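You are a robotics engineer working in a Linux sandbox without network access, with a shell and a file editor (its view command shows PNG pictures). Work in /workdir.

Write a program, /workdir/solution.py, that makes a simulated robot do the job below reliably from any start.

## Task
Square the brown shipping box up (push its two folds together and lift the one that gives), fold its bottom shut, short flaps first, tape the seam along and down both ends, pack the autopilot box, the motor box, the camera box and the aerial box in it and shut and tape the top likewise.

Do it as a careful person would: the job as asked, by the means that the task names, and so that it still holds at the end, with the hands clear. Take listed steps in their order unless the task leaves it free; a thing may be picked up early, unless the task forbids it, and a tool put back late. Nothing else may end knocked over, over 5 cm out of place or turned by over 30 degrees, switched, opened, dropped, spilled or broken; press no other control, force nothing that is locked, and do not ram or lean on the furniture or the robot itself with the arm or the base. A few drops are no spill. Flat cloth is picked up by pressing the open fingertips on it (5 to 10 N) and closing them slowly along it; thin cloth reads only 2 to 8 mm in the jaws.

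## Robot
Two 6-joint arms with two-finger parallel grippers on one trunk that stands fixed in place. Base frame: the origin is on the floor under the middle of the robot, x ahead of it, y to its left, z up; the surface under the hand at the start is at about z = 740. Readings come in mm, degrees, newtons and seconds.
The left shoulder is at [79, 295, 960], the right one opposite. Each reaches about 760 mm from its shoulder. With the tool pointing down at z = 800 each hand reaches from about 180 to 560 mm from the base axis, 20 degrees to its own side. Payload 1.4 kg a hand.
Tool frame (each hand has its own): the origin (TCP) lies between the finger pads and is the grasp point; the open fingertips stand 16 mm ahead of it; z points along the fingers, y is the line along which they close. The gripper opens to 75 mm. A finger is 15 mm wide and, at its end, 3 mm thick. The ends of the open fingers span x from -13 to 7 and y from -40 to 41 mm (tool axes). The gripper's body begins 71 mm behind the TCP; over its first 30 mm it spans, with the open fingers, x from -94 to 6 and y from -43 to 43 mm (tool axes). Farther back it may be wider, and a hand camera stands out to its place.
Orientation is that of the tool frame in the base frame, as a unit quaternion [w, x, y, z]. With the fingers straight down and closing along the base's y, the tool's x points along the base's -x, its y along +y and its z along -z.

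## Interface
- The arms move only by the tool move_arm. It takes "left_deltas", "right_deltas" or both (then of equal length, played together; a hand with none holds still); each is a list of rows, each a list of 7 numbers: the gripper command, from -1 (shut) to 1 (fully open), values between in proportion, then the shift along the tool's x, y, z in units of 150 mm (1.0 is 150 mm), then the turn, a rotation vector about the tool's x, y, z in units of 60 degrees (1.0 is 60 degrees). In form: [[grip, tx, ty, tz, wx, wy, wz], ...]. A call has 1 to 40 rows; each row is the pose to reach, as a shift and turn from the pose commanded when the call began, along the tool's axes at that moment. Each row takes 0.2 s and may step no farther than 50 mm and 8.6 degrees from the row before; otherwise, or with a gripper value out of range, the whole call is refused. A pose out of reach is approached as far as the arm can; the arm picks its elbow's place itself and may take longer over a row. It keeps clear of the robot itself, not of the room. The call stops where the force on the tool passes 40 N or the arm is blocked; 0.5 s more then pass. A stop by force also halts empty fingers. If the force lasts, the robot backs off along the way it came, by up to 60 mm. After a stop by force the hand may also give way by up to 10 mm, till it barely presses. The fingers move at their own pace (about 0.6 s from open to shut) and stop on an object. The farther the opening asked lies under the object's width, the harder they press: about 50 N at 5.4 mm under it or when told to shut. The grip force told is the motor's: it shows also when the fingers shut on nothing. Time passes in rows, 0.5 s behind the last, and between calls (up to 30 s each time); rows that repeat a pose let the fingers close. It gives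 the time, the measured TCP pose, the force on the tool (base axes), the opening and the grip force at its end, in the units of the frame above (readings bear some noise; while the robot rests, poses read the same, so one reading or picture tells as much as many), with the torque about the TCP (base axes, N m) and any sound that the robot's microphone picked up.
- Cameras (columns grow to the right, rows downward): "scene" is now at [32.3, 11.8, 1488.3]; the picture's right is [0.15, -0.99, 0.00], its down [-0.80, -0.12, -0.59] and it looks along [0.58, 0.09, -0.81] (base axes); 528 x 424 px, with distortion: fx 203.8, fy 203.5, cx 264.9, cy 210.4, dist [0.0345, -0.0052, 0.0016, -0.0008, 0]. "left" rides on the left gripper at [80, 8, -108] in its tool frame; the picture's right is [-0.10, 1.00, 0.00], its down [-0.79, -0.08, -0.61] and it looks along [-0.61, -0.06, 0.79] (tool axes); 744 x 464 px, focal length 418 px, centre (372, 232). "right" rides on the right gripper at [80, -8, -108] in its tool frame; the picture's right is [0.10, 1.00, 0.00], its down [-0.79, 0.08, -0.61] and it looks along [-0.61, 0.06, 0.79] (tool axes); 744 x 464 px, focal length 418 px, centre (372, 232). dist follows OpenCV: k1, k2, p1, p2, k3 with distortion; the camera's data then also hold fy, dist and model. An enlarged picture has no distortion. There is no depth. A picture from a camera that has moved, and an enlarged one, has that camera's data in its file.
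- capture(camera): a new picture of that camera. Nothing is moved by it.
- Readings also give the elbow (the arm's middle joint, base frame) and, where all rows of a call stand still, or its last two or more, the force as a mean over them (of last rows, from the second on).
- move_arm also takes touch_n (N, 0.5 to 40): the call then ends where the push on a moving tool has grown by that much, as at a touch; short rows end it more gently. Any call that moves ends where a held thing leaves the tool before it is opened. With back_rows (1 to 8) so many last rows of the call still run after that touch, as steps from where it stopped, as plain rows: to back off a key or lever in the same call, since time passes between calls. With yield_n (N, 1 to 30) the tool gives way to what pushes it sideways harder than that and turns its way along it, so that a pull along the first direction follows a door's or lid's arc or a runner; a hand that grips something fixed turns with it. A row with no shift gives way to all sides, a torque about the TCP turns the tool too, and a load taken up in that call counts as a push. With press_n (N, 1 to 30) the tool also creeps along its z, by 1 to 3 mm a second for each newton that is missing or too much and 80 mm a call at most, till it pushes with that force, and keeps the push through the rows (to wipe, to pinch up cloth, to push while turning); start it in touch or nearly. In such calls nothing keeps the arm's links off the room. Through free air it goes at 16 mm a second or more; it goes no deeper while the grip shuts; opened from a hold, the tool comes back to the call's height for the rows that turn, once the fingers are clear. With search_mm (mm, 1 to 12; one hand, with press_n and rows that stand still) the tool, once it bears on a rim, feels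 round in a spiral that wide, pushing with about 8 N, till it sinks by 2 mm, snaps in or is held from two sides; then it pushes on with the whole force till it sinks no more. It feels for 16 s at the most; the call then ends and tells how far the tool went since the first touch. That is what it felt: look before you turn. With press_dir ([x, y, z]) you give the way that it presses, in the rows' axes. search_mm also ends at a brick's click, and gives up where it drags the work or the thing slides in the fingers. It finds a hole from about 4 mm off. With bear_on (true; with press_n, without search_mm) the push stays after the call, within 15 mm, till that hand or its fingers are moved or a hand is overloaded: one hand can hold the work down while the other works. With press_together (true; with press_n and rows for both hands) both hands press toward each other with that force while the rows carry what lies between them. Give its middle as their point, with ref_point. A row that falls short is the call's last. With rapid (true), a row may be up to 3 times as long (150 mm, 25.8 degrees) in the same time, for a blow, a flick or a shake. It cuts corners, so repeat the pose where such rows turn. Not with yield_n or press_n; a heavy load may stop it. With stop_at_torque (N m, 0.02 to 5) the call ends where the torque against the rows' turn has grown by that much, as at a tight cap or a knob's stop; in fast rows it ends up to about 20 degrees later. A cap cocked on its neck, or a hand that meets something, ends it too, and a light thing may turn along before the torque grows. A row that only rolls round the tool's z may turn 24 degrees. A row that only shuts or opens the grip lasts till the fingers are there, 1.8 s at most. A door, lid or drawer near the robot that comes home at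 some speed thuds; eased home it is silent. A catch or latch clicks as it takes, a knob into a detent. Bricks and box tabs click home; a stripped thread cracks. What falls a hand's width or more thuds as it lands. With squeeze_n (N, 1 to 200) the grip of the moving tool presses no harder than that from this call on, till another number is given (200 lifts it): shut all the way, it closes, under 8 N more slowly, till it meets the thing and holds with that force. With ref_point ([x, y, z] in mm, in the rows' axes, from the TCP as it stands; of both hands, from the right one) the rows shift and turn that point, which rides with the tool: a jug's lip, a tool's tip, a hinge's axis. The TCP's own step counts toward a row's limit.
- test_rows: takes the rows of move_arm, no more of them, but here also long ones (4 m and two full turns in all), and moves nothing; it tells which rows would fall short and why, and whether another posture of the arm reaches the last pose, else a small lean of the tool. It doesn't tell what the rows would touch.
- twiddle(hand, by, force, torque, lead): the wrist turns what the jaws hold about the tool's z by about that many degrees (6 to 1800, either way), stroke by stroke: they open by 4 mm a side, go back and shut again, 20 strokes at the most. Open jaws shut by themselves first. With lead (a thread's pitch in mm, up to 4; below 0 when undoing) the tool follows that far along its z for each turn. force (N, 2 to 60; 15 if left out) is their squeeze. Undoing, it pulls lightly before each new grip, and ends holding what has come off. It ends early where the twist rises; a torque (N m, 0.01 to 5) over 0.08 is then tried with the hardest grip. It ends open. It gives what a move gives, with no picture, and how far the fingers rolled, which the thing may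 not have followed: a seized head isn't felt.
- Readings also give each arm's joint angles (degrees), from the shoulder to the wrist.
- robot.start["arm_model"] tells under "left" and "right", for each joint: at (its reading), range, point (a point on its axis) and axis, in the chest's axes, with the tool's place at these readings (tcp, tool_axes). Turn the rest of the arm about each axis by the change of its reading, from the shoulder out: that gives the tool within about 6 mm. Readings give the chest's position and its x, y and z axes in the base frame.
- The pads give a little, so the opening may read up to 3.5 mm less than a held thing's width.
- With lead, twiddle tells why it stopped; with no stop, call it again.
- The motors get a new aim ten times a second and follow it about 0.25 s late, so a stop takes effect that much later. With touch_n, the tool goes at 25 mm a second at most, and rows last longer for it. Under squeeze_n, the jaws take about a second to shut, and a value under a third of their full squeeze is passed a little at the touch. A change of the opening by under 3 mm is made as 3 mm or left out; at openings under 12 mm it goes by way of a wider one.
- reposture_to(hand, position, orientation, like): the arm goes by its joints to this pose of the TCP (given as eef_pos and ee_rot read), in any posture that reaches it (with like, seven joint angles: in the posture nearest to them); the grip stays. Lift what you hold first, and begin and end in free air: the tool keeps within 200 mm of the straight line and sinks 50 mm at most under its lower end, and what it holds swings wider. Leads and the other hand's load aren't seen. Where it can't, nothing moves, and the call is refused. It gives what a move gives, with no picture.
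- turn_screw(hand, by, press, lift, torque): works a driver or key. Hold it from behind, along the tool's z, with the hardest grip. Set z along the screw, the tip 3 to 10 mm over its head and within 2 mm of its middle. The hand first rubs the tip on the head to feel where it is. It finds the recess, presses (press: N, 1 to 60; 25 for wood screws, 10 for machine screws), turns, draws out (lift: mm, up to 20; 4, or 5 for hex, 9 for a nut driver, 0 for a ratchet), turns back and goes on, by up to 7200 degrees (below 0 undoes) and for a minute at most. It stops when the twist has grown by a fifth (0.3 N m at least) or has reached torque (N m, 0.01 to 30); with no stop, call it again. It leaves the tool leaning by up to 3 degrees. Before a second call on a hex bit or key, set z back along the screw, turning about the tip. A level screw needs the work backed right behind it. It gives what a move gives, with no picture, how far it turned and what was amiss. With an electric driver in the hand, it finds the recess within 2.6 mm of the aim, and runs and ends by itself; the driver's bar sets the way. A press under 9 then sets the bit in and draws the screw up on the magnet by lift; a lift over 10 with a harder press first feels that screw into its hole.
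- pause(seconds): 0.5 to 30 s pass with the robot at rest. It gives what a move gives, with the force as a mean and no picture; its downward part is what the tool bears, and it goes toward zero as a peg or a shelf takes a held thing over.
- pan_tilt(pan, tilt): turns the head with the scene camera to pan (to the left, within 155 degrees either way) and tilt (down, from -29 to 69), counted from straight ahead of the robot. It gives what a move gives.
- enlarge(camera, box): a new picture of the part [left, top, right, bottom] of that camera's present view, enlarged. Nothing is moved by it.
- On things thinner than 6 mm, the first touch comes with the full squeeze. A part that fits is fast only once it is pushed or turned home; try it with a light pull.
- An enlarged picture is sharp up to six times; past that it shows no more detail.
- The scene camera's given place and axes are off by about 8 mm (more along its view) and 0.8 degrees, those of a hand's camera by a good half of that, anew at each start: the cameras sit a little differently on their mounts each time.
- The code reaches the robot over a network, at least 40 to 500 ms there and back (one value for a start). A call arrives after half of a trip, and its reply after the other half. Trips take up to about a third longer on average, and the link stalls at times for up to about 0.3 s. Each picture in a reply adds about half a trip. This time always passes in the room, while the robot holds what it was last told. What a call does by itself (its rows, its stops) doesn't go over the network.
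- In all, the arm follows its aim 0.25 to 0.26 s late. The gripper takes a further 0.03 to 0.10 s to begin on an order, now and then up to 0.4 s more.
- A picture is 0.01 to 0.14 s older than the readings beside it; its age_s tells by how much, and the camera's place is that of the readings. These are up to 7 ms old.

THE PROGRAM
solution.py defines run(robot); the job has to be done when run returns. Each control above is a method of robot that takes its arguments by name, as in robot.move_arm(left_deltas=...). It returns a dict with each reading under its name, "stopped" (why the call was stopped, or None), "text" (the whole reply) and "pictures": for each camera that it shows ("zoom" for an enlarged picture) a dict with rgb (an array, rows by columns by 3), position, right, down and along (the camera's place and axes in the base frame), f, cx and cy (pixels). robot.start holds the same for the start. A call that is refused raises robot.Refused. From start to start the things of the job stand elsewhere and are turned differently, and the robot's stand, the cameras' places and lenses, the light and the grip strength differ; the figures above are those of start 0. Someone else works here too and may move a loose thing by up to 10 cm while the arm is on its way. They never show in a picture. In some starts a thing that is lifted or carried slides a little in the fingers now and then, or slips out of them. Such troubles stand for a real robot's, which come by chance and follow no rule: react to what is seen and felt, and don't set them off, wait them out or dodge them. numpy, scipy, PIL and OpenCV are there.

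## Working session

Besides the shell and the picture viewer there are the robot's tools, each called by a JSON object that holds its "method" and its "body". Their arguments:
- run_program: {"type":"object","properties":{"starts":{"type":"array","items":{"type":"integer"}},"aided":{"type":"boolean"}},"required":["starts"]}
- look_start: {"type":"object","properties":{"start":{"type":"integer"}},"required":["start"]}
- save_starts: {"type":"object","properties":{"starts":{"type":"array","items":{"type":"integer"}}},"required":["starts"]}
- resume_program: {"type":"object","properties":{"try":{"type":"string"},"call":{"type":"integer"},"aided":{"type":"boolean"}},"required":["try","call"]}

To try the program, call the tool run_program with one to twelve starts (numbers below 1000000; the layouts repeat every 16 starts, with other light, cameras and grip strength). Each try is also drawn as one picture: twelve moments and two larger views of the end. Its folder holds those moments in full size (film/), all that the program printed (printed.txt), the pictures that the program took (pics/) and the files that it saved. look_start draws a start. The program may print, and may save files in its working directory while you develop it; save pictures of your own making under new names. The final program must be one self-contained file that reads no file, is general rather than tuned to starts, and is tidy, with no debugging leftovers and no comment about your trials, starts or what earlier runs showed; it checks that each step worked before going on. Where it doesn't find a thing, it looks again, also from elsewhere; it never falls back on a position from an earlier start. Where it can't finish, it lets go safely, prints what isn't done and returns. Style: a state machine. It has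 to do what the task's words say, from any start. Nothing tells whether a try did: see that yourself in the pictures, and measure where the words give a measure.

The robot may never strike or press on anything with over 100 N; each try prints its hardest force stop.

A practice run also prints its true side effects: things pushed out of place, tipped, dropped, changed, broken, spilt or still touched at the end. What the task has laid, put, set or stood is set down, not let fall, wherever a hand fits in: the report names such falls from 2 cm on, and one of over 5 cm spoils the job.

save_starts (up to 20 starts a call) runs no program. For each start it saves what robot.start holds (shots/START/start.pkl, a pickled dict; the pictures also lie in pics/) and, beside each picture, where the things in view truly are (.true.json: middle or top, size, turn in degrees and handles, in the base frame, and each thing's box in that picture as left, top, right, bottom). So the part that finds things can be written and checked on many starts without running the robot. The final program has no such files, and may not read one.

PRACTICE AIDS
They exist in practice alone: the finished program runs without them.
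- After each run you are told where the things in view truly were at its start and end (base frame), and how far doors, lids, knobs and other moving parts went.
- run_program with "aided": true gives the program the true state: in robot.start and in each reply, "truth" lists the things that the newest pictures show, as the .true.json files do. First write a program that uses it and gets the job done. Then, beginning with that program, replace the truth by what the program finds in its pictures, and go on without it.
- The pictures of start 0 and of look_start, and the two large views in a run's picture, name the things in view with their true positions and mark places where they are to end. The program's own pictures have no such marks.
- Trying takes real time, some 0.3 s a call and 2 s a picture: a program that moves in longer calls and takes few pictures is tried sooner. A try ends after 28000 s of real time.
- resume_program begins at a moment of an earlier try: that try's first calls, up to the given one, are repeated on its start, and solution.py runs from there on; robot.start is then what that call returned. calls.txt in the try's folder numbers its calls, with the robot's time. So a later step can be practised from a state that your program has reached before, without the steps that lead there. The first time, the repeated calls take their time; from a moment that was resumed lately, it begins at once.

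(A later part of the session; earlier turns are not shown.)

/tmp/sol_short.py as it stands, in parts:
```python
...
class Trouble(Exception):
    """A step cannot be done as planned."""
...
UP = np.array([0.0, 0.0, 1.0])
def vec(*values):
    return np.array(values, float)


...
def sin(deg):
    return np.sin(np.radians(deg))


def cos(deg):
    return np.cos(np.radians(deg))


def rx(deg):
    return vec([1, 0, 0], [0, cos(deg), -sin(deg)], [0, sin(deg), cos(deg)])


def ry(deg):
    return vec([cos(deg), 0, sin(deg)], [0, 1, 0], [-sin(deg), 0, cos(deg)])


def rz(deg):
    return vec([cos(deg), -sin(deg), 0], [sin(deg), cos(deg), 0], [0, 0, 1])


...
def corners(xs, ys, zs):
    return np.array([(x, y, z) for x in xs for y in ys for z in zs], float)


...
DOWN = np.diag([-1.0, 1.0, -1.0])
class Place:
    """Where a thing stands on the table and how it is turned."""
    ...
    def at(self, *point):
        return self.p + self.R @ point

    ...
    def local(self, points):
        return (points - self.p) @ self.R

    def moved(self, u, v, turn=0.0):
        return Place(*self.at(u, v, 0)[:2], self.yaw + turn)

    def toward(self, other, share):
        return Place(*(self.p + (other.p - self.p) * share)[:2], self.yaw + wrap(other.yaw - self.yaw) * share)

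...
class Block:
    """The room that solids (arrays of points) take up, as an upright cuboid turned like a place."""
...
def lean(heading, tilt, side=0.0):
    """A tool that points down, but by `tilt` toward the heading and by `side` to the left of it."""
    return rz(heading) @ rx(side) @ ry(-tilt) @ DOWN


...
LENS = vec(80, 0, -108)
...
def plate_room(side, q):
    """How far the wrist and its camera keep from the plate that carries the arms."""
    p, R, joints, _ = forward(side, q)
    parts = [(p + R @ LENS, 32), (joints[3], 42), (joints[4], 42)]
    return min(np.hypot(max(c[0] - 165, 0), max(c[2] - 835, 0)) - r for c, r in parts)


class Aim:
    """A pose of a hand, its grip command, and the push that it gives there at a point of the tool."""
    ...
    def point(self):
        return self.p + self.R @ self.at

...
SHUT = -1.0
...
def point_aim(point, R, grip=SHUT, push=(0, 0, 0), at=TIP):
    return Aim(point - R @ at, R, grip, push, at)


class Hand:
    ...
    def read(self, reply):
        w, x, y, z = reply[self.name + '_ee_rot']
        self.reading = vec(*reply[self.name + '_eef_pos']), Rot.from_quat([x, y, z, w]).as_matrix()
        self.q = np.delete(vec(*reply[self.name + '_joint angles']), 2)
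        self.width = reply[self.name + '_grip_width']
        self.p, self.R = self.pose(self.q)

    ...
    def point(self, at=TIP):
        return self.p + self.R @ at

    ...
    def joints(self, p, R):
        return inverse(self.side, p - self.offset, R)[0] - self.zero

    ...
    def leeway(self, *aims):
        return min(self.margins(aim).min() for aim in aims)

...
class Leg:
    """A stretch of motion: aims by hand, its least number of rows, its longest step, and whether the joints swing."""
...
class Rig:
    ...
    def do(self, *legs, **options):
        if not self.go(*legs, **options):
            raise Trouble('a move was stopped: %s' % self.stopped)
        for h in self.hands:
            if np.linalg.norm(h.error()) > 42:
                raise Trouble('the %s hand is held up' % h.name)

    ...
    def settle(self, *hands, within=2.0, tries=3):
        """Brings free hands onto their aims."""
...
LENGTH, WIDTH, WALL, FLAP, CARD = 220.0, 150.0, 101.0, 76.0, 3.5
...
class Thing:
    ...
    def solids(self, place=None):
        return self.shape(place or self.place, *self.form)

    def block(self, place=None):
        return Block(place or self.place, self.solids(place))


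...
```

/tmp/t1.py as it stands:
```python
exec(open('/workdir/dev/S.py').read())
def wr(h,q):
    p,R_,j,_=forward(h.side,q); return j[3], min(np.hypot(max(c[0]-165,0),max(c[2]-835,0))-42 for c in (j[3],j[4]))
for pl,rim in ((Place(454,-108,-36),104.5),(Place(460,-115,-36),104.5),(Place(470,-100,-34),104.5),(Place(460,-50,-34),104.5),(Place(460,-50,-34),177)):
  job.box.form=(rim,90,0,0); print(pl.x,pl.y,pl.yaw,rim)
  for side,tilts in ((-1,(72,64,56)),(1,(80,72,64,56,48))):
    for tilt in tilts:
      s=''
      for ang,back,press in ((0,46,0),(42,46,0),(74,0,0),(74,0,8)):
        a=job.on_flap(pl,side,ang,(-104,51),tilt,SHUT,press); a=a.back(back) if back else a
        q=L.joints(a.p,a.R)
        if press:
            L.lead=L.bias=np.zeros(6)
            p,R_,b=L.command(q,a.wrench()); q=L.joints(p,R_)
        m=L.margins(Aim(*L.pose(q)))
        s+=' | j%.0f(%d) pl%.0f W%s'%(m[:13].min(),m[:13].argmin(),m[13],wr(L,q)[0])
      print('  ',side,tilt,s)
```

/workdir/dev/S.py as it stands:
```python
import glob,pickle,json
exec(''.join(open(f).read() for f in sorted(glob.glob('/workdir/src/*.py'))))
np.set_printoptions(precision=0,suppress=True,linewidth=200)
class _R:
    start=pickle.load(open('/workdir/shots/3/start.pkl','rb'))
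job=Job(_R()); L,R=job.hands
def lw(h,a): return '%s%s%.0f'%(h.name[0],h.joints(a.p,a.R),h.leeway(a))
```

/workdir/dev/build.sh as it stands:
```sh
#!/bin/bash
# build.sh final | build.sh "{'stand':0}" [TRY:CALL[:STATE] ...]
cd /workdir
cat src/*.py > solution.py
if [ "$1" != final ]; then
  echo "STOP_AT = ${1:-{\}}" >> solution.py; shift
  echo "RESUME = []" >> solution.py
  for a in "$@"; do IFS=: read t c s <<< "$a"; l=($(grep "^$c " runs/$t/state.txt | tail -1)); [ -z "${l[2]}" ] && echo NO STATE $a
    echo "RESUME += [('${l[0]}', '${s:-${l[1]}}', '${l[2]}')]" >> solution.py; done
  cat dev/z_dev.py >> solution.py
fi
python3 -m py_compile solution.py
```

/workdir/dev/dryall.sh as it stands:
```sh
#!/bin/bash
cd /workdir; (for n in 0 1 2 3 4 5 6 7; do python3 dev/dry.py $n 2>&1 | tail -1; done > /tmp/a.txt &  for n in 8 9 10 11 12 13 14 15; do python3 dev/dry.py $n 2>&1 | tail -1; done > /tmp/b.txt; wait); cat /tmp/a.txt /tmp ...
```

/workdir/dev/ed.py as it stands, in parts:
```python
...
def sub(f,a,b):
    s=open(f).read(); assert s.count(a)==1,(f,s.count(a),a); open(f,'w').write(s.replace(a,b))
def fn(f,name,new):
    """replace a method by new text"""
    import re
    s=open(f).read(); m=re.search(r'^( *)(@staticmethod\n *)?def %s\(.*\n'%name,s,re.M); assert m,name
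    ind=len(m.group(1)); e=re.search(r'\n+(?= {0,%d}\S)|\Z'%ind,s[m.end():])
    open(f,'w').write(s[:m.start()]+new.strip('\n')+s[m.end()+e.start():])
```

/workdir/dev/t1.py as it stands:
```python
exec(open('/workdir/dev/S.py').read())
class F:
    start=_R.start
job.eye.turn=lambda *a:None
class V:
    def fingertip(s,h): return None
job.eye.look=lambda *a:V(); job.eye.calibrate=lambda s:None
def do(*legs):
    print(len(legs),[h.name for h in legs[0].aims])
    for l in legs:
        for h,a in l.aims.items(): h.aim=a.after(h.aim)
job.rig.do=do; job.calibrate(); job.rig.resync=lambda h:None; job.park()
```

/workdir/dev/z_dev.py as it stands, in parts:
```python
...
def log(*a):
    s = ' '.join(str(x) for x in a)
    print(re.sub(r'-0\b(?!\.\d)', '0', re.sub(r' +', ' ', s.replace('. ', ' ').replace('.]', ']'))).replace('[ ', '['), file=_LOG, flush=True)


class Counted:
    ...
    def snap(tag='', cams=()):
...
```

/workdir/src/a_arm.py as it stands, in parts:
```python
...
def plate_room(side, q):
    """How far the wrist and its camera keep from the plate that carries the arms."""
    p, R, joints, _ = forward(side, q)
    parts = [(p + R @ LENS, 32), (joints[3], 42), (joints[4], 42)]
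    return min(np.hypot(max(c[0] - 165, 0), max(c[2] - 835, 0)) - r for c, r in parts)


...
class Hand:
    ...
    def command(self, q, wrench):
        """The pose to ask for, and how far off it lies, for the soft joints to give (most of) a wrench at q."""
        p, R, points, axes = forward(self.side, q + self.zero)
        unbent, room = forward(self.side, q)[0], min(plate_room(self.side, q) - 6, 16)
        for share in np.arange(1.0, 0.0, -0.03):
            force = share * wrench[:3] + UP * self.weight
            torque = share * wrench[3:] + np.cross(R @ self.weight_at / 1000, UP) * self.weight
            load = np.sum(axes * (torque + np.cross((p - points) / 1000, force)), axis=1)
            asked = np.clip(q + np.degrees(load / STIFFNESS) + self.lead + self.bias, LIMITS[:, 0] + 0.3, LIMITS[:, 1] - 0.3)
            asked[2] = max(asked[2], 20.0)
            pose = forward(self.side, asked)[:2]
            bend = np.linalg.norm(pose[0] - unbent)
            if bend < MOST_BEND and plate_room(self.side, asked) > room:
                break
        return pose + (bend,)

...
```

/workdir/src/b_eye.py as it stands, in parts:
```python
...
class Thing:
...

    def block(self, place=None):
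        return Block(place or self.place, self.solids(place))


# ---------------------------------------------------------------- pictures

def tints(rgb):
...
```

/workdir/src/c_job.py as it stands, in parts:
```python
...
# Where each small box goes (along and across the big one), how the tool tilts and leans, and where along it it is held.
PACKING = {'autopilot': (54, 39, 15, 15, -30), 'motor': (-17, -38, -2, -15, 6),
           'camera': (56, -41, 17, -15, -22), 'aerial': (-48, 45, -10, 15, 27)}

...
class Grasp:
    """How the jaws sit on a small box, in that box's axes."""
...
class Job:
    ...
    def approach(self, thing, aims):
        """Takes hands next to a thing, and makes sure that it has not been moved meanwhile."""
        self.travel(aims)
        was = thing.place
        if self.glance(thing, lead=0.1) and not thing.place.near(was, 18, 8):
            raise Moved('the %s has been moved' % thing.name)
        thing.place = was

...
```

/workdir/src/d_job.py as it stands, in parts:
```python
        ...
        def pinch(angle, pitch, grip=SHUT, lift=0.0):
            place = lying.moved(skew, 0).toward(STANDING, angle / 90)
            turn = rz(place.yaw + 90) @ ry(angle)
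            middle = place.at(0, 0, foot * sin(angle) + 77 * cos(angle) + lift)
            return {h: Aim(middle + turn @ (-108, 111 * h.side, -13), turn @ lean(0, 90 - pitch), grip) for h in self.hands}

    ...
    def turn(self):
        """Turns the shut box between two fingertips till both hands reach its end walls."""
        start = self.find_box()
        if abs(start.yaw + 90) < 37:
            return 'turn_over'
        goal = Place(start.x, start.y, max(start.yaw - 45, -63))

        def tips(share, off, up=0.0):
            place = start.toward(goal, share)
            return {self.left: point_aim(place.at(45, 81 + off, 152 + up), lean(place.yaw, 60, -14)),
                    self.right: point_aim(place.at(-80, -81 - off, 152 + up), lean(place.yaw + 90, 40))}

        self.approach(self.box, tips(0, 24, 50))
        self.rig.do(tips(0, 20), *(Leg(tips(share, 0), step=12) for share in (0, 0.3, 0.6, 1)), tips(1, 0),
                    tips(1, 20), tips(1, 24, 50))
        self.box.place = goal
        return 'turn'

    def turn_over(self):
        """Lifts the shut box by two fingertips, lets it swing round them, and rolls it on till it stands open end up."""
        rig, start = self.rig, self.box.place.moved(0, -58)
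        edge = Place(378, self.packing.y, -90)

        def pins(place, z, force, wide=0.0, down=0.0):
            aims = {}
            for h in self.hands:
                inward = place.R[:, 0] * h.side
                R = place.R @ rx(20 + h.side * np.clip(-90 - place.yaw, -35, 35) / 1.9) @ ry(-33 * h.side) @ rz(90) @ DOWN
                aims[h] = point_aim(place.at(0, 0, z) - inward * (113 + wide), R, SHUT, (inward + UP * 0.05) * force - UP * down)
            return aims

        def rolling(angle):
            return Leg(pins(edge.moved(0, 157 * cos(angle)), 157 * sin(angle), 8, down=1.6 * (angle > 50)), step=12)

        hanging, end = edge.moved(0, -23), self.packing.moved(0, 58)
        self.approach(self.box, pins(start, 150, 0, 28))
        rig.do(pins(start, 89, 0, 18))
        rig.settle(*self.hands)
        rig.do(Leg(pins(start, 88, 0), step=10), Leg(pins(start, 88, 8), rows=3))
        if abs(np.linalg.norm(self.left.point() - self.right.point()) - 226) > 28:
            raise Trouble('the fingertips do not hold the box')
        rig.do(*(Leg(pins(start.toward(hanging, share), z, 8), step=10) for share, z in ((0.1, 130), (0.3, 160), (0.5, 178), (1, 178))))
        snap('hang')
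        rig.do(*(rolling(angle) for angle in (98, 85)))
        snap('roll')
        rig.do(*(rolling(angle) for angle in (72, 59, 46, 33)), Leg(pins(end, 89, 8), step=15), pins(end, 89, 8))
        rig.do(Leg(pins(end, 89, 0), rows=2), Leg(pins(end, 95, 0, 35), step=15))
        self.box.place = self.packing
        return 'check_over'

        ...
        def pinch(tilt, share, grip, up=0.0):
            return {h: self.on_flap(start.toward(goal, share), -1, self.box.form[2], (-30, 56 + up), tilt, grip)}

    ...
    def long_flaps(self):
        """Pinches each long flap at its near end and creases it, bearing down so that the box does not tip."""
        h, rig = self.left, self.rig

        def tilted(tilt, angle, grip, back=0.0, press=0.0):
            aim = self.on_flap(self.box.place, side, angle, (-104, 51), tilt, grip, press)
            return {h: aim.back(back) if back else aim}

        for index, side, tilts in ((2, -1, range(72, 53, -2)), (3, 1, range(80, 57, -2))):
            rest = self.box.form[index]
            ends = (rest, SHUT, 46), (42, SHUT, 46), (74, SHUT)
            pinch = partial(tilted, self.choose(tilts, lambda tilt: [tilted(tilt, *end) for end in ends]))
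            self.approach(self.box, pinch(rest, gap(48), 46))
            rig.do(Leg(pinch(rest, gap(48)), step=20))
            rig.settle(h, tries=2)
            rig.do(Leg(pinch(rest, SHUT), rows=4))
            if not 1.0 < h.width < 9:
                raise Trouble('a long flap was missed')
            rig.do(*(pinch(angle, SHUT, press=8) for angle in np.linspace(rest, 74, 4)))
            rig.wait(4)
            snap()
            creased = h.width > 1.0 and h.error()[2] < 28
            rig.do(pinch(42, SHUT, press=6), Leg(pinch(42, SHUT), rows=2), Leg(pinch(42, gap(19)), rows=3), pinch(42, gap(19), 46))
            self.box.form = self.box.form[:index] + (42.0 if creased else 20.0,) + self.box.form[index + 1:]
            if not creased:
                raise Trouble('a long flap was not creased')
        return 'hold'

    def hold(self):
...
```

{"method": "run_program", "body": {"starts": [19]}}

```text
start 19: the program ran to its end; ended at 19 s after 22 calls; force stops 0; side effects: none; picture: runs/080_start19/film.png
truly, at the start (base frame, mm): brown shipping box middle [433.0, -65.0, 742.0], turned -90.0 degrees; autopilot box middle [334.0, 151.0, 755.0], turned 113.0 degrees; brown shipping box inside top [389.0, -65.0, 818.0], turned -90.0 degrees; motor box middle [576.0, 229.0, 760.0], turned 79.0 degrees; camera box middle [478.0, 144.0, 757.0], turned 5.0 degrees; aerial box middle [615.0, 132.0, 755.0], turned -86.0 degrees; brown shipping box left bottom flap middle [348.0, -29.0, 748.0], turned to 0.0 degrees (shut 90.0, open 0.0); brown shipping box front bottom flap middle [344.0, -65.0, 742.0], turned to 0.0 degrees (shut 90.0, open 0.0); brown shipping box left wall middle [433.0, -29.0, 748.0], turned to 2.0 degrees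 (shut 90.0, open 0.0); brown shipping box back bottom flap middle [344.0, -215.0, 751.0], turned to 0.0 degrees (shut 90.0, open 0.0); brown shipping box left top flap middle [518.0, -29.0, 748.0], turned to 0.0 degrees (shut 90.0, open 0.0); brown shipping box back wall middle [433.0, -214.0, 751.0], turned to 178.0 degrees (shut 90.0, open 0.0); brown shipping box front top flap middle [522.0, -65.0, 742.0], turned to 0.0 degrees (shut 90.0, open 0.0); brown shipping box back top flap middle [522.0, -214.0, 751.0], turned to 0.0 degrees (shut 90.0, open 0.0)
truly, at the end (base frame, mm): brown shipping box middle [433.0, -65.0, 742.0], turned -90.0 degrees; autopilot box middle [334.0, 151.0, 755.0], turned 113.0 degrees; brown shipping box inside top [389.0, -65.0, 818.0], turned -90.0 degrees; motor box middle [576.0, 229.0, 760.0], turned 79.0 degrees; camera box middle [478.0, 144.0, 757.0], turned 5.0 degrees; aerial box middle [615.0, 132.0, 755.0], turned -86.0 degrees; brown shipping box left wall middle [433.0, -29.0, 748.0], turned to 2.0 degrees (shut 90.0, open 0.0); brown shipping box left bottom flap middle [348.0, -29.0, 748.0], turned to 0.0 degrees (shut 90.0, open 0.0); brown shipping box front bottom flap middle [344.0, -65.0, 742.0], turned to 0.0 degrees (shut 90.0, open 0.0); brown shipping box left top flap middle [518.0, -29.0, 748.0], turned to 0.0 degrees (shut 90.0, open 0.0); brown shipping box front top flap middle [522.0, -65.0, 742.0], turned to 0.0 degrees (shut 90.0, open 0.0); brown shipping box back wall middle [433.0, -214.0, 751.0], turned to 178.0 degrees (shut 90.0, open 0.0); brown shipping box back bottom flap middle [344.0, -215.0, 751.0], turned to 0.0 degrees (shut 90.0, open 0.0); brown shipping box back top flap middle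 [522.0, -214.0, 751.0], turned to 0.0 degrees (shut 90.0, open 0.0)
truly, parts that move: brown shipping box left bottom flap turns from 90 (shut) to 0 (open) degrees: 0 at the start, 0 to 0 on the way, 0 at the end; brown shipping box front bottom flap turns from 90 (shut) to 0 (open) degrees: 0 at the start, 0 to 0 on the way, 0 at the end; brown shipping box left wall turns from 90 (shut) to 0 (open) degrees: 2 at the start, 2 to 2 on the way, 2 at the end; brown shipping box back bottom flap turns from 90 (shut) to 0 (open) degrees: 0 at the start, 0 to 0 on the way, 0 at the end; brown shipping box left top flap turns from 90 (shut) to 0 (open) degrees: 0 at the start, 0 to 0 on the way, 0 at the end; brown shipping box back wall turns from 90 (shut) to 0 (open) degrees: 178 at the start, 178 to 178 on the way, 178 at the end; brown shipping box front top flap turns from 90 (shut) to 0 (open) degrees: 0 at the start, 0 to 0 on the way, 0 at the end; brown shipping box back top flap turns from 90 (shut) to 0 (open) degrees: 0 at the start, 0 to 0 on the way, 0 at the end
```

```bash
cd /workdir; cat runs/080_start19/log.txt | cut -c1-260
```

```text
64 74 130 W [141 25 902] S [161 -44 883] q [74 46 130 -71 152 -62] left hand would fall short: row 24, 25, 26, 27, 28, 29, 30, 31, 32, 33, 34, 35, 36, 37, 38, 39, 40 (row 24: the arm would meet the robot's body; short
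64 74 150 W [157 24 900] S [181 -44 883] q [71 47 128 -72 149 -64] left hand would fall short: row 24, 25, 26, 27, 28, 29, 30, 31, 32, 33, 34, 35, 36, 37, 38, 39, 40 (row 24: the arm would meet the robot's body; short
64 74 170 W [174 23 899] S [201 -44 883] q [68 48 127 -72 146 -65] left hand would fall short: row 24, 25, 26, 27, 28, 29, 30, 31, 32, 33, 34, 35, 36, 37, 38, 39, 40 (row 24: the arm would meet the robot's body; short
64 74 185 W [186 22 894] S [216 -44 879] q [66 49 125 -72 144 -66] left hand would fall short: row 25, 26, 27, 28, 29, 30, 31, 32, 33, 34, 35, 36, 37, 38, 39, 40 (row 25: the arm would meet the robot's body; short by 
64 74 200 W [199 21 882] S [231 -44 867] q [64 53 122 -74 142 -67] left hand would fall short: row 28, 29, 30, 31, 32, 33, 34, 35, 36, 37, 38, 39, 40 (row 28: the arm would meet the robot's body; short by 7.0 mm and 0
64 74 215 W [211 20 833] S [246 -44 819] q [62 64 116 -79 140 -67] every row is in reach
76 74 130 W [141 61 899] S [164 -9 892] q [71 45 138 -87 139 -70] left hand would fall short: row 24, 25, 26, 27, 28, 29, 30, 31, 32, 33, 34, 35, 36, 37, 38, 39, 40 (row 24: the arm would meet the robot's body; short
76 74 150 W [157 60 899] S [184 -9 892] q [68 45 137 -87 135 -71] left hand would fall short: row 24, 25, 26, 27, 28, 29, 30, 31, 32, 33, 34, 35, 36, 37, 38, 39, 40 (row 24: the arm would meet the robot's body; short
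76 74 170 W [173 58 898] S [204 -9 892] q [65 46 135 -85 132 -71] left hand would fall short: row 24, 25, 26, 27, 28, 29, 30, 31, 32, 33, 34, 35, 36, 37, 38, 39, 40 (row 24: the arm would meet the robot's body; short
76 74 185 W [186 57 894] S [219 -9 888] q [63 47 133 -85 130 -71] left hand would fall short: row 25, 26, 27, 28, 29, 30, 31, 32, 33, 34, 35, 36, 37, 38, 39, 40 (row 25: the arm would meet the robot's body; short by 
76 74 200 W [198 55 886] S [234 -9 880] q [61 50 130 -85 128 -71] left hand would fall short: row 27, 28, 29, 30, 31, 32, 33, 34, 35, 36, 37, 38, 39, 40 (row 27: the arm would meet the robot's body; short by 3.0 mm a
76 74 215 W [211 54 858] S [249 -9 852] q [58 57 126 -88 126 -72] left hand would fall short: row 34, 38, 39, 40 (row 34: the arm would meet the robot's body; short by 6.0 mm and 0.0 degrees; no clear posture reaches
64 50 130 W [144 44 916] S [164 -18 882] q [72 42 135 -59 143 -30] left hand would fall short: row 21, 22, 23, 24, 25, 26, 27, 28, 29, 30, 31, 32, 33, 34, 35, 36, 37, 38, 39, 40 (row 21: the arm would meet the robot's
64 50 150 W [160 44 910] S [184 -18 878] q [69 43 133 -61 140 -32] left hand would fall short: row 22, 23, 24, 25, 26, 27, 28, 29, 30, 31, 32, 33, 34, 35, 36, 37, 38, 39, 40 (row 22: the arm would meet the robot's bod
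64 50 170 W [176 43 897] S [204 -18 866] q [66 47 131 -63 137 -34] left hand would fall short: row 25, 26, 27, 28, 29, 30, 31, 32, 33, 34, 35, 36, 37, 38, 39, 40 (row 25: the arm would meet the robot's body; short by 
64 50 185 W [189 43 891] S [219 -18 862] q [63 49 129 -64 135 -36] left hand would fall short: row 26, 27, 28, 29, 30, 31, 32, 33, 34, 35, 36, 37, 38, 39, 40 (row 26: the arm would meet the robot's body; short by 6.0 
64 50 200 W [201 42 882] S [234 -18 854] q [61 51 127 -65 133 -37] left hand would fall short: row 28, 29, 30, 31, 32, 33, 34, 35, 36, 37, 38, 39, 40 (row 28: the arm would meet the robot's body; short by 3.0 mm and 0
64 50 215 W [214 41 834] S [249 -18 806] q [59 63 120 -71 132 -38] every row is in reach
```

```bash
cd /workdir; cat dev/ed.py; python3 - <<'E'
exec(open('/workdir/dev/ed.py').read())
sub(A,"""    parts = [(p + R @ LENS, 32), (joints[3], 42), (joints[4], 42)]
    return min(np.hypot(max(c[0] - 165, 0), max(c[2] - 835, 0)) - r for c, r in parts)""","""    parts = [(p + R @ LENS, 30), (joints[3], 46), (joints[4], 34)]
    return min(np.hypot(max(c[0] - 165, 0), max(c[2] - 857, 0)) - r for c, r in parts)""")
E
python3 /tmp/t1.py | sed -n 10,27p; dev/build.sh "{}"; Z=1 dev/dryall.sh; python3 dev/dry.py 3 x
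```

```text
A,B,C,D,M,Z='src/a_arm.py','src/b_eye.py','src/c_job.py','src/d_job.py','src/e_main.py','dev/z_dev.py'
import os; os.chdir('/workdir')
def sub(f,a,b):
    s=open(f).read(); assert s.count(a)==1,(f,s.count(a),a); open(f,'w').write(s.replace(a,b))
def fn(f,name,new):
    """replace a method by new text"""
    import re
    s=open(f).read(); m=re.search(r'^( *)(@staticmethod\n *)?def %s\(.*\n'%name,s,re.M); assert m,name
    ind=len(m.group(1)); e=re.search(r'\n+(?= {0,%d}\S)|\Z'%ind,s[m.end():])
    open(f,'w').write(s[:m.start()]+new.strip('\n')+s[m.end()+e.start():])
460 -115 -36 104.5
   -1 72  | j38(8) pl-0 W[ 154.   60. 1029.] | j22(3) pl7 W[196. 137. 979.] | j-3(3) pl38 W[242. 133. 890.] | j8(3) pl20 W[234. 140. 879.]
   -1 64  | j46(8) pl13 W[ 168.   45. 1064.] | j30(8) pl20 W[ 217.  136. 1005.] | j4(3) pl45 W[262. 135. 899.] | j14(3) pl27 W[254. 142. 887.]
   -1 56  | j41(12) pl34 W[ 185.   28. 1095.] | j36(8) pl38 W[ 241.  131. 1029.] | j12(3) pl54 W[284. 136. 907.] | j21(3) pl37 W[276. 141. 894.]
   1 80  | j19(3) pl90 W[202. 174. 988.] | j9(3) pl50 W[168. 117. 953.] | j-2(3) pl-12 W[188.  67. 882.] | j2(3) pl-17 W[186.  72. 876.]
   1 72  | j26(8) pl87 W[ 215.  164. 1025.] | j29(3) pl78 W[172.  94. 983.] | j7(3) pl-3 W[188.  45. 893.] | j10(3) pl-9 W[187.  49. 887.]
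   1 64  | j34(8) pl89 W[ 231.  151. 1060.] | j38(8) pl69 W[ 179.   67. 1013.] | j18(3) pl8 W[191.  22. 904.] | j20(3) pl2 W[190.  25. 898.]
   1 56  | j43(8) pl99 W[ 251.  136. 1092.] | j42(10) pl66 W[ 190.   37. 1041.] | j27(10) pl23 W[197.  -3. 917.] | j28(10) pl16 W[196.  -1. 911.]
   1 48  | j42(12) pl114 W[ 274.  118. 1119.] | j37(12) pl70 W[ 205.    5. 1067.] | j20(10) pl42 W[207. -31. 934.] | j24(10) pl26 W[205. -25. 917.]
470 -100 -34 104.5
   -1 72  | j38(8) pl6 W[ 159.   65. 1029.] | j21(3) pl14 W[198. 143. 979.] | j-4(3) pl40 W[244. 140. 890.] | j7(3) pl27 W[236. 147. 879.]
   -1 64  | j45(8) pl17 W[ 173.   50. 1064.] | j29(8) pl25 W[ 219.  143. 1005.] | j3(3) pl52 W[264. 144. 899.] | j13(3) pl33 W[256. 150. 887.]
   -1 56  | j41(12) pl37 W[ 191.   33. 1096.] | j35(8) pl42 W[ 243.  139. 1029.] | j11(3) pl60 W[285. 145. 907.] | j20(3) pl43 W[277. 150. 894.]
   1 80  | j19(3) pl90 W[203. 180. 988.] | j9(3) pl50 W[171. 122. 953.] | j-3(3) pl-8 W[193.  73. 882.] | j2(3) pl-14 W[190.  77. 876.]
   1 72  | j25(8) pl89 W[ 216.  171. 1025.] | j29(3) pl80 W[175.  99. 983.] | j6(3) pl-0 W[194.  51. 893.] | j10(3) pl-6 W[192.  55. 887.]
   1 64  | j33(8) pl92 W[ 232.  158. 1060.] | j38(8) pl72 W[ 183.   73. 1013.] | j17(3) pl11 W[197.  28. 904.] | j20(3) pl5 W[196.  31. 898.]
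   1 56  | j43(8) pl101 W[ 253.  144. 1092.] | j42(10) pl70 W[ 195.   43. 1042.] | j26(10) pl26 W[204.   3. 918.] | j28(10) pl16 W[202.   7. 907.]
   1 48  | j42(12) pl116 W[ 276.  126. 1119.] | j38(12) pl73 W[ 212.   10. 1067.] | j19(10) pl47 W[215. -25. 935.] | j24(10) pl31 W[213. -19. 918.]
0 cpu9 t796 c4 d2 p6 finish 
1 cpu10 t827 c5 d3 p5 finish 
2 cpu9 t809 c5 d2 p5 finish 
3 cpu9 t807 c4 d2 p6 finish 
4 cpu9 t762 c3 d2 p5 finish 
5 cpu9 t782 c3 d2 p6 finish 
6 cpu10 t814 c5 d2 p5 finish 
7 cpu9 t784 c4 d2 p5 finish 
8 cpu8 t782 c2 d2 p7 finish 
9 cpu9 t811 c5 d2 p5 finish 
10 cpu9 t789 c4 d3 p5 finish 
11 cpu8 t811 c5 d2 p5 finish 
12 cpu9 t735 c2 d2 p5 finish 
13 cpu10 t795 c4 d2 p6 finish 
14 cpu10 t826 c4 d3 p6 finish 
15 cpu10 t798 c4 d2 p6 finish 
stand b l J4+ 4:1342
stand b r J4+ 8:1342
stand b r J3+ 5:1327
swivel b l stretch 6:1444
long_flaps b l J4- 5:1506
tape_end b l stretch 5:1717
pack t l J6- 6:1774
pack t l stretch 5:1774
pack t l J4+ 2:1779
swivel t l stretch 6:1444
long_flaps t l plate 4:1506
long_flaps t l J4- 5:1506
tape_end t l stretch 5:1717
3 cpu10 t802 c4 d2 p6 finish 
```

```bash
cd /workdir; python3 - <<'E'
exec(open('/workdir/dev/ed.py').read())
sub(A,"min(plate_room(self.side, q) - 6, 16)","min(plate_room(self.side, q) / 2, 16)")
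sub(D,"""            rest = self.box.form[index]
""","""            rest = self.box.form[index]
            if rest > 38:
                continue
""")
sub(D,"""            rig.do(*(pinch(angle, SHUT, press=8) for angle in np.linspace(rest, 74, 4)))
""","""            self.box.reform(index, 22.0)
            rig.do(*(pinch(angle, SHUT, press=8) for angle in np.linspace(rest, 74, 4)))
""")
sub(D,"""            self.box.form = self.box.form[:index] + (42.0 if creased else 20.0,) + self.box.form[index + 1:]
            if not creased:
                raise Trouble('a long flap was not creased')
""","""            if not creased:
                raise Trouble('a long flap was not creased')
            self.box.reform(index, 42.0)
""")
sub(B,"""    def block(self, place=None):
        return Block(place or self.place, self.solids(place))
""","""    def block(self, place=None):
        return Block(place or self.place, self.solids(place))

    def reform(self, index, value):
        self.form = self.form[:index] + (value,) + self.form[index + 1:]
""")
E
cat > /tmp/pk.py <<'E'
exec(open('/workdir/dev/S.py').read())
import sys
def hp(a,w):
    out={}
    f=[]
    for s in np.linspace(0,1,12):
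        z=16-87*s; t=3+24*s
        for x in np.linspace(-13-67*s,7,6):
            for y in (w,w+t,-w,-w-t): f.append((x,y,z))
    out['f']=np.array(f)
    out['b']=corners(np.linspace(-94,6,7),np.linspace(-43,43,7),(-71,-86,-101))
    out['c']=np.r_[LENS+(0,8,0)+corners(*[np.linspace(-22,22,3)]*3),np.linspace((-10,0,-150),LENS,8)]
    out['m']=np.array([(-44+36*cos(t),36*sin(t),z) for t in range(0,360,30) for z in (-105,-135,-170)])
    return {k:a.p+v@a.R.T for k,v in out.items()}
def sd(P,lo,hi):
    d=np.maximum(lo-P,P-hi); return (np.linalg.norm(np.maximum(d,0),axis=1)+np.minimum(d.max(axis=1),0)).min()
def check(PK,place=Place(390,15,-90)):
  packed={}
  for item in job.loose:
    u,v,tilt,side,along=PK[item.name]; g=Grasp(item,0,tilt,0,along)
    def over(share,up):
        turn=place.R@rx(side*share)
        middle=place.at(u-8*np.sign(u)*(1-share),v*share,2*CARD+up+item.form[1]/2*abs(sin(side*share)))
        return Aim(middle+turn@(along,0,g.point[2]),turn@lean(0,max(tilt,(up-140)/3)),SHUT)
    a=over(1,0); P={k:place.local(p) for k,p in hp(a,item.form[1]/2+4.5).items()}
    s='%-9s lw%.0f '%(item.name,min(L.leeway(over(*x)) for x in ((1,0),(1,58),(.45,125),(.3,195))))
    top=104.5+76
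    for k,p in P.items():
        low=p[p[:,2]<top]
        if len(low): s+=' %s[u%.0f %.0f v%.0f %.0f]'%(k,110+low[:,0].min(),110-low[:,0].max(),75+low[:,1].min(),75-low[:,1].max())
    for n,(lo,hi) in packed.items(): s+=' %s:%.0f'%(n[:3],sd(P['f'],lo,hi))
    l,w,h=item.form; lo,hi=vec(u-l/2,v-w/2,7),vec(u+l/2,v+w/2,7+h)
    s+=' | walls u%.0f v%.0f'%(110-abs(u)-l/2,75-abs(v)-w/2)
    for n,(lo2,hi2) in packed.items(): s+=' %s:%.0f'%(n[:3],max(np.maximum(lo2-hi,lo-hi2)[:2]))
    packed[item.name]=lo,hi; print(s)
check(PACKING); print()
check({'autopilot':(-54,36,-10,16,35),'motor':(-8,-35,0,-16,12),'camera':(60,-38,18,-16,-22),'aerial':(55,42,15,16,-27)})
E
python3 /tmp/pk.py
```

```text
autopilot lw9  f[u109 27 v29 2] b[u102 14 v35 18] c[u2 115 v66 27] m[u107 36 v37 36] | walls u8 v9
motor     lw2  f[u91 39 v6 31] b[u95 24 v21 38] c[u0 132 v54 42] m[u111 36 v37 36] aut:2 | walls u66 v10 aut:24
camera    lw5  f[u117 20 v5 34] b[u109 7 v16 36] c[u8 110 v41 53] m[u112 30 v35 38] aut:6 mot:14 | walls u22 v12 aut:30 mot:14
aerial    lw8  f[u79 40 v48 2] b[u95 21 v47 8] c[u3 95 v63 31] m[u115 27 v38 26] aut:-5 mot:7 cam:14 | walls u20 v12 aut:12 mot:38 cam:46

autopilot lw9  f[u81 38 v29 4] b[u97 19 v36 19] c[u5 93 v51 42] m[u117 25 v26 37] | walls u8 v12
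motor     lw-0  f[u107 26 v11 26] b[u108 12 v27 33] c[u12 122 v59 37] m[u122 26 v43 30] aut:3 | walls u76 v14 aut:18
camera    lw4  f[u119 18 v10 29] b[u111 5 v21 30] c[u11 109 v44 48] m[u114 28 v41 32] aut:32 mot:11 | walls u18 v14 aut:34 mot:9
aerial    lw9  f[u113 23 v39 10] b[u106 10 v36 16] c[u6 111 v67 26] m[u111 32 v37 36] aut:24 mot:3 cam:11 | walls u12 v15 aut:19 mot:32 cam:40
```

```bash
cd /workdir; cat > /tmp/pk2.py <<'E'
exec(open('/tmp/pk.py').read().split("check(PACKING)")[0])
place=Place(390,15,-90)
def terms(item,par,packed):
    u,v,tilt,side,along=par; g=Grasp(item,0,tilt,0,along); l,w,h=item.form
    def over(share,up):
        turn=place.R@rx(side*share)
        middle=place.at(u-8*np.sign(u)*(1-share),v*share,2*CARD+up+item.form[1]/2*abs(sin(side*share)))
        return Aim(middle+turn@(along,0,g.point[2]),turn@lean(0,max(tilt,(up-140)/3)),SHUT)
    P={k:place.local(p) for k,p in hp(over(1,0),w/2+4.5).items()}
    con=[min(L.leeway(over(*x)) for x in ((1,0),(1,58)))-3, 110-abs(u)-l/2-7, l/2-abs(along)-9, 18-abs(side)]
    for k,p in P.items():
        low=p[p[:,2]<181]
        if len(low): con+=[110-np.abs(low[:,0]).max()-(6 if k!='c' else 3),75-np.abs(low[:,1]).max()-(2 if k=='f' else 8)]
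    lo,hi=vec(u-l/2,v-w/2,7),vec(u+l/2,v+w/2,7+h)
    if item.name=='motor': con.append(50-abs(u)-l/2)
    cl=[sd(P['f'],a,b)+2 for a,b in packed]+[max(np.maximum(a-hi,lo-b)[:2]) for a,b in packed]
    return con,cl,(lo,hi)
def score(X):
    packed=[];pen=0;cls=[]
    for item,par in zip(job.loose,X):
        con,cl,b=terms(item,par,packed); packed.append(b); pen+=np.minimum(con,0).sum(); cls+=cl
    return -4*np.log(np.sum(np.exp(-np.array(cls)/4)))+2*pen
rng=np.random.default_rng(0)
X=np.array([(-54,36,-10,16,35),(-8,-35,0,-16,12),(60,-38,18,-16,-22),(55,42,15,16,-27)],float); b=score(X)
for it in range(2500):
    Y=X.copy(); i=rng.integers(4); Y[i]+=np.round(rng.normal(size=5)*2*(rng.random(5)<.5)); s=score(Y)
    if s>=b: X,b=Y,s
print(b,X); check({t.name:tuple(x) for t,x in zip(job.loose,X)})
E
python3 /tmp/pk2.py
```

```text
10.416962666976394 [[-55.  41. -10.  18.  36.]
 [-22. -44.  -2. -16.  14.]
 [ 67. -46.  25. -18. -19.]
 [ 59.  47.  22.  15. -16.]]
autopilot lw9  f[u81 38 v32 2] b[u97 19 v37 16] c[u5 93 v51 42] m[u117 25 v26 36] | walls u8 v7
motor     lw1  f[u94 36 v2 35] b[u98 21 v17 42] c[u3 129 v50 45] m[u114 33 v33 39] aut:9 | walls u62 v4 aut:32
camera    lw7  f[u122 20 v3 32] b[u110 7 v15 32] c[u11 116 v34 56] m[u108 34 v38 35] aut:37 mot:28 | walls u10 v6 aut:42 mot:30
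aerial    lw9  f[u120 19 v44 2] b[u110 6 v41 9] c[u10 114 v77 15] m[u110 32 v45 28] aut:36 mot:21 cam:22 | walls u8 v10 aut:24 mot:46 cam:52
```

```bash
cd /workdir; python3 - <<'E'
exec(open('/workdir/dev/ed.py').read())
sub(C,"""PACKING = {'autopilot': (54, 39, 15, 15, -30), 'motor': (-17, -38, -2, -15, 6),
           'camera': (56, -41, 17, -15, -22), 'aerial': (-48, 45, -10, 15, 27)}""","""PACKING = {'autopilot': (-54, 40, -10, 17, 33), 'motor': (-20, -42, -1, -16, 13),
           'camera': (64, -44, 22, -17, -20), 'aerial': (58, 46, 19, 15, -20)}""")
fn(D,'turn_over','''
    def turn_over(self):
        """Lifts the shut box by two fingertips, lets it swing round them, and rolls it on till it stands open end up."""
        rig, start, end = self.rig, self.box.place.moved(0, -20), self.packing.moved(0, 20)
        edge = Place(336, self.packing.y, -90)

        def pins(place, z, force, wide=0.0):
            aims = {}
            for h in self.hands:
                inward = place.R[:, 0] * h.side
                R = place.R @ rx(20 + h.side * np.clip(-90 - place.yaw, -35, 35) / 1.9) @ ry(-33 * h.side) @ rz(90) @ DOWN
                aims[h] = point_aim(place.at(0, 0, z) - inward * (113 + wide), R, SHUT, (inward + UP * 0.05) * force)
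            return aims

        self.approach(self.box, pins(start, 150, 0, 28))
        rig.do(pins(start, 90, 0, 18))
        rig.settle(*self.hands)
        rig.do(Leg(pins(start, 89, 0), step=10), Leg(pins(start, 89, 8), rows=3))
        if abs(np.linalg.norm(self.left.point() - self.right.point()) - 226) > 28:
            raise Trouble('the fingertips do not hold the box')
        rig.do(*(Leg(pins(start.toward(edge.moved(0, 20), share), z, 8), step=10) for share, z in ((0, 115), (0.2, 150), (1, 155))))
        snap('hang')
        rig.do(*(Leg(pins(edge.moved(0, 131 * sin(angle)), 131 * cos(angle), 8), step=10) for angle in (10, 22, 34, 45)))
        snap('roll')
        rig.do(Leg(pins(end, 91, 8), step=10), pins(end, 91, 8), Leg(pins(end, 91, 0), rows=2), Leg(pins(end, 97, 0, 35), step=15))
        self.box.place = self.packing
        return 'check_over'
''')
E
dev/build.sh "{}"; Z=1 dev/dryall.sh; python3 dev/dry.py 3 x; grep -n "^[0-9]* " runs/078_start19/state.txt | cut -d' ' -f1,2 | tr '\n' ' '
```

```text
0 cpu9 t816 c4 d2 p7 finish 
1 cpu9 t827 c5 d3 p5 finish 
2 cpu8 t807 c5 d2 p5 finish 
3 cpu9 t804 c4 d2 p6 finish 
4 cpu9 t759 c3 d2 p5 finish 
5 cpu9 t780 c3 d2 p6 finish 
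6 cpu9 t810 c5 d2 p5 finish 
7 cpu9 t806 c4 d2 p6 finish 
8 cpu8 t759 c2 d2 p6 finish 
9 cpu9 t809 c5 d2 p5 finish 
10 cpu8 t788 c4 d3 p5 finish 
11 cpu9 t809 c5 d2 p5 finish 
12 cpu8 t731 c2 d2 p5 finish 
13 cpu10 t815 c4 d2 p7 finish 
14 cpu9 t823 c4 d3 p6 finish 
15 cpu9 t797 c4 d2 p6 finish 
stand b l J4+ 4:1345
stand b r J4+ 8:1345
stand b r J3+ 5:1330
swivel b l stretch 6:1442
long_flaps b l J4- 5:1507
tape_end b l stretch 5:1718
pack t l stretch 6:1775
pack t l J4+ 2:1780
swivel t l stretch 6:1442
long_flaps t l plate 4:1507
long_flaps t l J4- 5:1507
tape_end t l stretch 5:1718
3 cpu8 t799 c4 d2 p6 finish 
1:227 hold 2:239 tape 3:275 tape_seam 4:326 tape_end 5:360 turn 6:365 turn 7:367 turn_over 8:380 check_over 9:383 stand 10:400 check_stand 11:403 pack 12:414 pack 13:437 pack 14:451 pack 15:472 pack 16:495 pack 17:516 pack 18:516 short_flaps 19:536 swivel 20:545 swivel 21:547 long_flaps 22:567 let_go 23:571 swivel 24:574 long_flaps 25:589 let_go 26:592 swivel 27:594 long_flaps 
```

```bash
cd /workdir
dev/build.sh "{'!':3}" 071_start19:224
```

```text
(no output)
```

{"method": "resume_program", "body": {"try": "071_start19", "call": 224, "aided": true}}

```text
start 19: the program ran to its end; ended at 690 s after 201 calls; force stops 0; side effects: spares carton back bottom is still touched; spares carton front bottom is still touched; picture: runs/081_start19/film.png
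truly, at the start (base frame, mm): brown shipping box middle [433.0, -65.0, 742.0], turned -90.0 degrees; autopilot box middle [334.0, 151.0, 755.0], turned 113.0 degrees; brown shipping box inside top [389.0, -65.0, 818.0], turned -90.0 degrees; motor box middle [576.0, 229.0, 760.0], turned 79.0 degrees; camera box middle [478.0, 144.0, 757.0], turned 5.0 degrees; aerial box middle [615.0, 132.0, 755.0], turned -86.0 degrees; brown shipping box left bottom flap middle [348.0, -29.0, 748.0], turned to 0.0 degrees (shut 90.0, open 0.0); brown shipping box front bottom flap middle [344.0, -65.0, 742.0], turned to 0.0 degrees (shut 90.0, open 0.0); brown shipping box left wall middle [433.0, -29.0, 748.0], turned to 2.0 degrees (shut 90.0, open 0.0); brown shipping box back bottom flap middle [344.0, -215.0, 751.0], turned to 0.0 degrees (shut 90.0, open 0.0); brown shipping box left top flap middle [518.0, -29.0, 748.0], turned to 0.0 degrees (shut 90.0, open 0.0); brown shipping box back wall middle [433.0, -214.0, 751.0], turned to 178.0 degrees (shut 90.0, open 0.0); brown shipping box front top flap middle [522.0, -65.0, 742.0], turned to 0.0 degrees (shut 90.0, open 0.0); brown shipping box back top flap middle [522.0, -214.0, 751.0], turned to 0.0 degrees (shut 90.0, open 0.0)
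truly, at the end (base frame, mm): brown shipping box middle [474.0, 209.0, 866.0], turned -11.0 degrees; autopilot box middle [304.0, 265.0, 755.0], turned -92.0 degrees; brown shipping box inside top [488.0, 285.0, 911.0], turned -11.0 degrees; camera box middle [311.0, 364.0, 757.0], turned -89.0 degrees; aerial box middle [357.0, 284.0, 755.0], turned 77.0 degrees; brown shipping box left bottom flap middle [419.0, 297.0, 909.0], turned to 95.8 degrees (shut 90.0, open 0.0); brown shipping box left wall middle [382.0, 306.0, 866.0], turned to 87.5 degrees (shut 90.0, open 0.0); brown shipping box front bottom flap middle [481.0, 247.0, 917.0], turned to 90.4 degrees (shut 90.0, open 0.0); brown shipping box back bottom flap middle [502.0, 322.0, 917.0], turned to 90.4 degrees (shut 90.0, open 0.0); brown shipping box back wall middle [509.0, 359.0, 866.0], turned to 92.5 degrees (shut 90.0, open 0.0); red tape gun middle [676.0, -566.0, 767.0], turned 67.0 degrees; brown shipping box left top flap middle [383.0, 305.0, 781.0], turned to 1.5 degrees (shut 90.0, open 0.0); brown shipping box right bottom flap middle [564.0, 272.0, 911.0], turned to 92.5 degrees (shut 90.0, open 0.0); brown shipping box front top flap middle [474.0, 210.0, 778.0], turned to 1.8 degrees (shut 90.0, open 0.0); brown shipping box right wall middle [601.0, 263.0, 866.0], turned to 87.5 degrees (shut 90.0, open 0.0)
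truly, parts that move: brown shipping box left bottom flap turns from 90 (shut) to 0 (open) degrees: 0 at the start, 0 to 96 on the way, 95.8 at the end; brown shipping box front bottom flap turns from 90 (shut) to 0 (open) degrees: 0 at the start, 0 to 90.5 on the way, 90.4 at the end; brown shipping box left wall turns from 90 (shut) to 0 (open) degrees: 2 at the start, 2 to 87.8 on the way, 87.5 at the end; brown shipping box back bottom flap turns from 90 (shut) to 0 (open) degrees: 0 at the start, 0 to 90.4 on the way, 90.4 at the end; brown shipping box left top flap turns from 90 (shut) to 0 (open) degrees: 0 at the start, 0 to 1.5 on the way, 1.5 at the end; brown shipping box back wall turns from 90 (shut) to 0 (open) degrees: 178 at the start, 92.2 to 178 on the way, 92.5 at the end; brown shipping box front top flap turns from 90 (shut) to 0 (open) degrees: 0 at the start, 0 to 5.4 on the way, 1.8 at the end; brown shipping box back top flap turns from 90 (shut) to 0 (open) degrees: 0 at the start, -0.4 to 6.1 on the way, 6.1 at the end
tape_end: a move was stopped: stopped in row 40 (right hand): the held thing left the tool; the commanded pose is now the measured one
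tape: the right hand finds no way to [ 760. -605.  828.]
tape: the right hand is held up
```

```bash
cd /workdir; cat dev/lg.py; cut -c1-230 runs/081_start19/log.txt | tail -60
```

```text
# lg.py RUN FROM TO : log lines between calls, compact
import sys,re
L=open('/workdir/runs/%s/log.txt'%sys.argv[1]).read().splitlines(); a,b=int(sys.argv[2]),int(sys.argv[3]); n=0
for l in L:
    m=re.search(r'#(\d+)',l); n=int(m[1]) if m else n
    if a<=n<=b and not l.startswith(' .withdraw') and not l.startswith(' .relax'):
        l=re.sub(r'np.float64|dict_values','',l); l=re.sub(r'(\.\d\d)\d+',r'\1',l); l=re.sub(r' t\d+','',l); l=re.sub(r'; the commanded pose.*','',l); l=re.sub(r':\d+ #',' #',l); l=l.replace(' w0 ',' ').replace("'centre': ",'').replace('.0,',',')
        print(l[:170].rstrip())
 .tape_end:1733 #353 t571 R[341 57 968] e[4 5 4] r1 F[0 -2 -6] w22 
 .leave_gun:1573 #354 t580 R[485 -483 857] e[0 0 0] r0 F[2 -1 0] w0 !thud STOP stopped in row 40 (right hand): the held thing left the tool; the commanded pose is now the measured one
!! Trouble a move was stopped: stopped in row 40 (right hand): the held thing left the tool; the commanded pose is now the measured one [('tape_end', 1735), ('leave_gun', 1573), ('travel', 869), ('travel', 409), ('do', 395)]
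== let_go #354 t580
 .relax:1811 #356 t582 L[308 411 998] e[0 -1 0] r0 F[0 -1 -1] w0 R[495 -476 872] e[10 6 15] r5 F[1 -1 -1] w0 
 .draw_back:1817 #357 t584 L[296 403 1062] e[1 -3 2] r0 F[-2 -1 -2] w0 
 .draw_back:1817 #358 t586 R[471 -490 917] e[0 0 -3] r0 F[3 -1 -2] w0 
== hold #358 t586
 .withdraw:877 #359 t589 L[310 411 998] e[2 -2 1] r0 F[1 0 1] w0 R[306 -418 1003] e[0 1 0] r0 F[1 -1 0] w0 
 see #360 shipping ok [0.92] (457 -43 -35) [177 90 90 90] err(3 0 0) front_b=90 front_t=5 leftW=88 left_b=96 right_b=93
 taped 999999999999999999999999999999999999999999999999999
 .hold:1527 #362 t594 L[408 -13 1010] e[-3 -2 1] r1 F[-3 3 -2] w75 
 see #363 shipping NO [0.9] (457 -43 -35) [177 90 90 90] err(3 0 0) back_b=90 front_b=90 front_t=5 leftW=88 left_b=96 right_b=93
 .hold:1528 #364 t595 L[408 -14 973] e[-3 -3 0] r1 F[1 0 1] w75 
 .hold:1530 #372 t605 L[388 6 915] e[-23 17 -7] r7 F[-3 3 24] w46 
 see #373 shipping ok [0.92] (457 -41 -35) [177 90 90 90] err(1 -1 0) back_b=90 front_b=90 front_t=3 leftW=88 left_b=96 right_b=93
== tape #373 t605
 .withdraw:877 #374 t608 R[71 -540 982] e[-2 2 2] r1 F[0 2 -1] w0 
 see #375 tape ok [0.74, 0.71] (714 -566 122) 
!! Trouble the right hand finds no way to [760 -605 828] [('tape', 1688), ('take_gun', 1556), ('approach', 964), ('travel', 869), ('travel', 405), ('route', 306)]
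== let_go #375 t608
 .relax:1811 #376 t612 L[388 2 922] e[0 -5 7] r1 F[-2 3 2] w46 R[69 -539 982] e[-2 1 0] r0 F[1 -2 1] w0 
 .draw_back:1817 #377 t614 L[365 19 972] e[-1 -4 0] r1 F[1 -1 -2] w46 
== hold #377 t614
 .withdraw:877 #378 t617 L[309 410 997] e[2 -3 1] r1 F[4 0 2] w46 R[306 -418 999] e[0 2 -4] r1 F[1 -1 0] w0 
 see #379 shipping ok [0.93] (459 -43 -35) [177 90 90 90] err(4 -2 0) front_b=90 front_t=4 leftW=88 left_b=96 right_b=93
 taped 999999999999999999999999999999999999999999999999999
 .hold:1527 #381 t622 L[411 -15 1009] e[-2 -4 0] r1 F[-2 1 -1] w75 
 see #382 shipping NO [0.92] (459 -43 -35) [177 90 90 90] err(4 -2 0) back_b=90 front_b=90 front_t=4 leftW=88 left_b=96 right_b=93
 .hold:1528 #383 t623 L[411 -15 975] e[-2 -4 2] r1 F[-2 2 0] w75 
 .hold:1530 #392 t633 L[388 6 913] e[-25 17 -8] r6 F[-5 2 24] w47 
 see #393 shipping ok [0.92] (457 -41 -35) [177 90 90 90] err(2 -1 0) back_b=90 front_b=90 front_t=3 leftW=88 left_b=96 right_b=93
== tape #393 t633
 .withdraw:877 #394 t636 R[73 -541 982] e[0 1 3] r1 F[0 0 2] w0 
 see #395 tape NO [0.69, 0.74] (714 -566 122) 
 .withdraw:877 #396 t643 L[171 497 976] e[3 -2 1] r1 F[2 3 3] w46 R[73 -540 981] e[0 2 2] r1 F[0 0 0] w0 
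 see #398 tape NO [0.64, 0.63] (638 363 -20) 
 see #399 tape ok [0.74, 0.75] (656 -565 30) 
 .take_gun:1556 #400 t652 R[616 -605 811] e[-2 2 -1] r1 F[-4 2 0] w60 
 see #401 tape NO [0.75, 0.8] (656 -565 30) err(2 -2 -21) 
 .take_gun:1558 #405 t659 R[640 -616 797] e[11 -15 44] r5 F[-5 1 6] w60 
!! Trouble the right hand is held up [('tape', 1688), ('take_gun', 1558), ('do', 398)]
== let_go #405 t659
 .relax:1811 #406 t660 L[171 494 976] e[0 -3 0] r1 F[-1 0 0] w46 R[642 -618 799] e[3 -3 2] r1 F[-4 3 1] w60 
 .draw_back:1817 #407 t662 R[612 -610 847] e[-3 0 -8] r1 F[2 -1 0] w60 
== hold #407 t662
 .withdraw:877 #408 t666 L[309 410 994] e[2 -3 -3] r1 F[-2 0 -2] w46 R[306 -421 1004] e[0 -1 2] r0 F[1 -2 1] w60 
 see #409 shipping ok [0.0, 0.88] (490 282 -11) [177 90 90 90] err(2 -3 0) back_b=90 back_t=6 front_b=90 leftW=88 left_b=96 right_b=92
 taped 999999999999999999999999999999999999999999999999999
 .hold:1527 #411 t669 L[437 289 1007] e[2 -5 -1] r1 F[-2 1 0] w75 
 see #412 shipping NO [0.9] (490 282 -11) [177 90 90 90] err(2 -3 0) back_b=90 back_t=6 front_b=90 leftW=88 left_b=96 right_b=92
 .hold:1528 #413 t670 L[436 289 972] e[1 -5 -1] r1 F[2 0 2] w75 
 .hold:1530 #421 t680 L[398 298 912] e[-37 5 -10] r7 F[-6 0 25] w46 
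 see #422 shipping ok [0.9] (492 282 -10) [177 90 90 90] err(4 -2 1) back_b=90 back_t=6 front_b=90 leftW=88 left_b=96 right_b=92
== tape #422 t680
 .withdraw:877 #423 t683 R[71 -540 983] e[-2 2 4] r1 F[0 0 1] w60 
 see #424 tape ok [0.73, 0.72] (681 -565 47) 
 .take_gun:1556 #425 t690 R[551 -542 802] e[-104 74 -10] r3 F[2 -2 1] w60 
!! Trouble the right hand is held up [('tape', 1688), ('take_gun', 1556), ('approach', 964), ('travel', 869), ('travel', 409), ('do', 398)]
== end #425 t690
```

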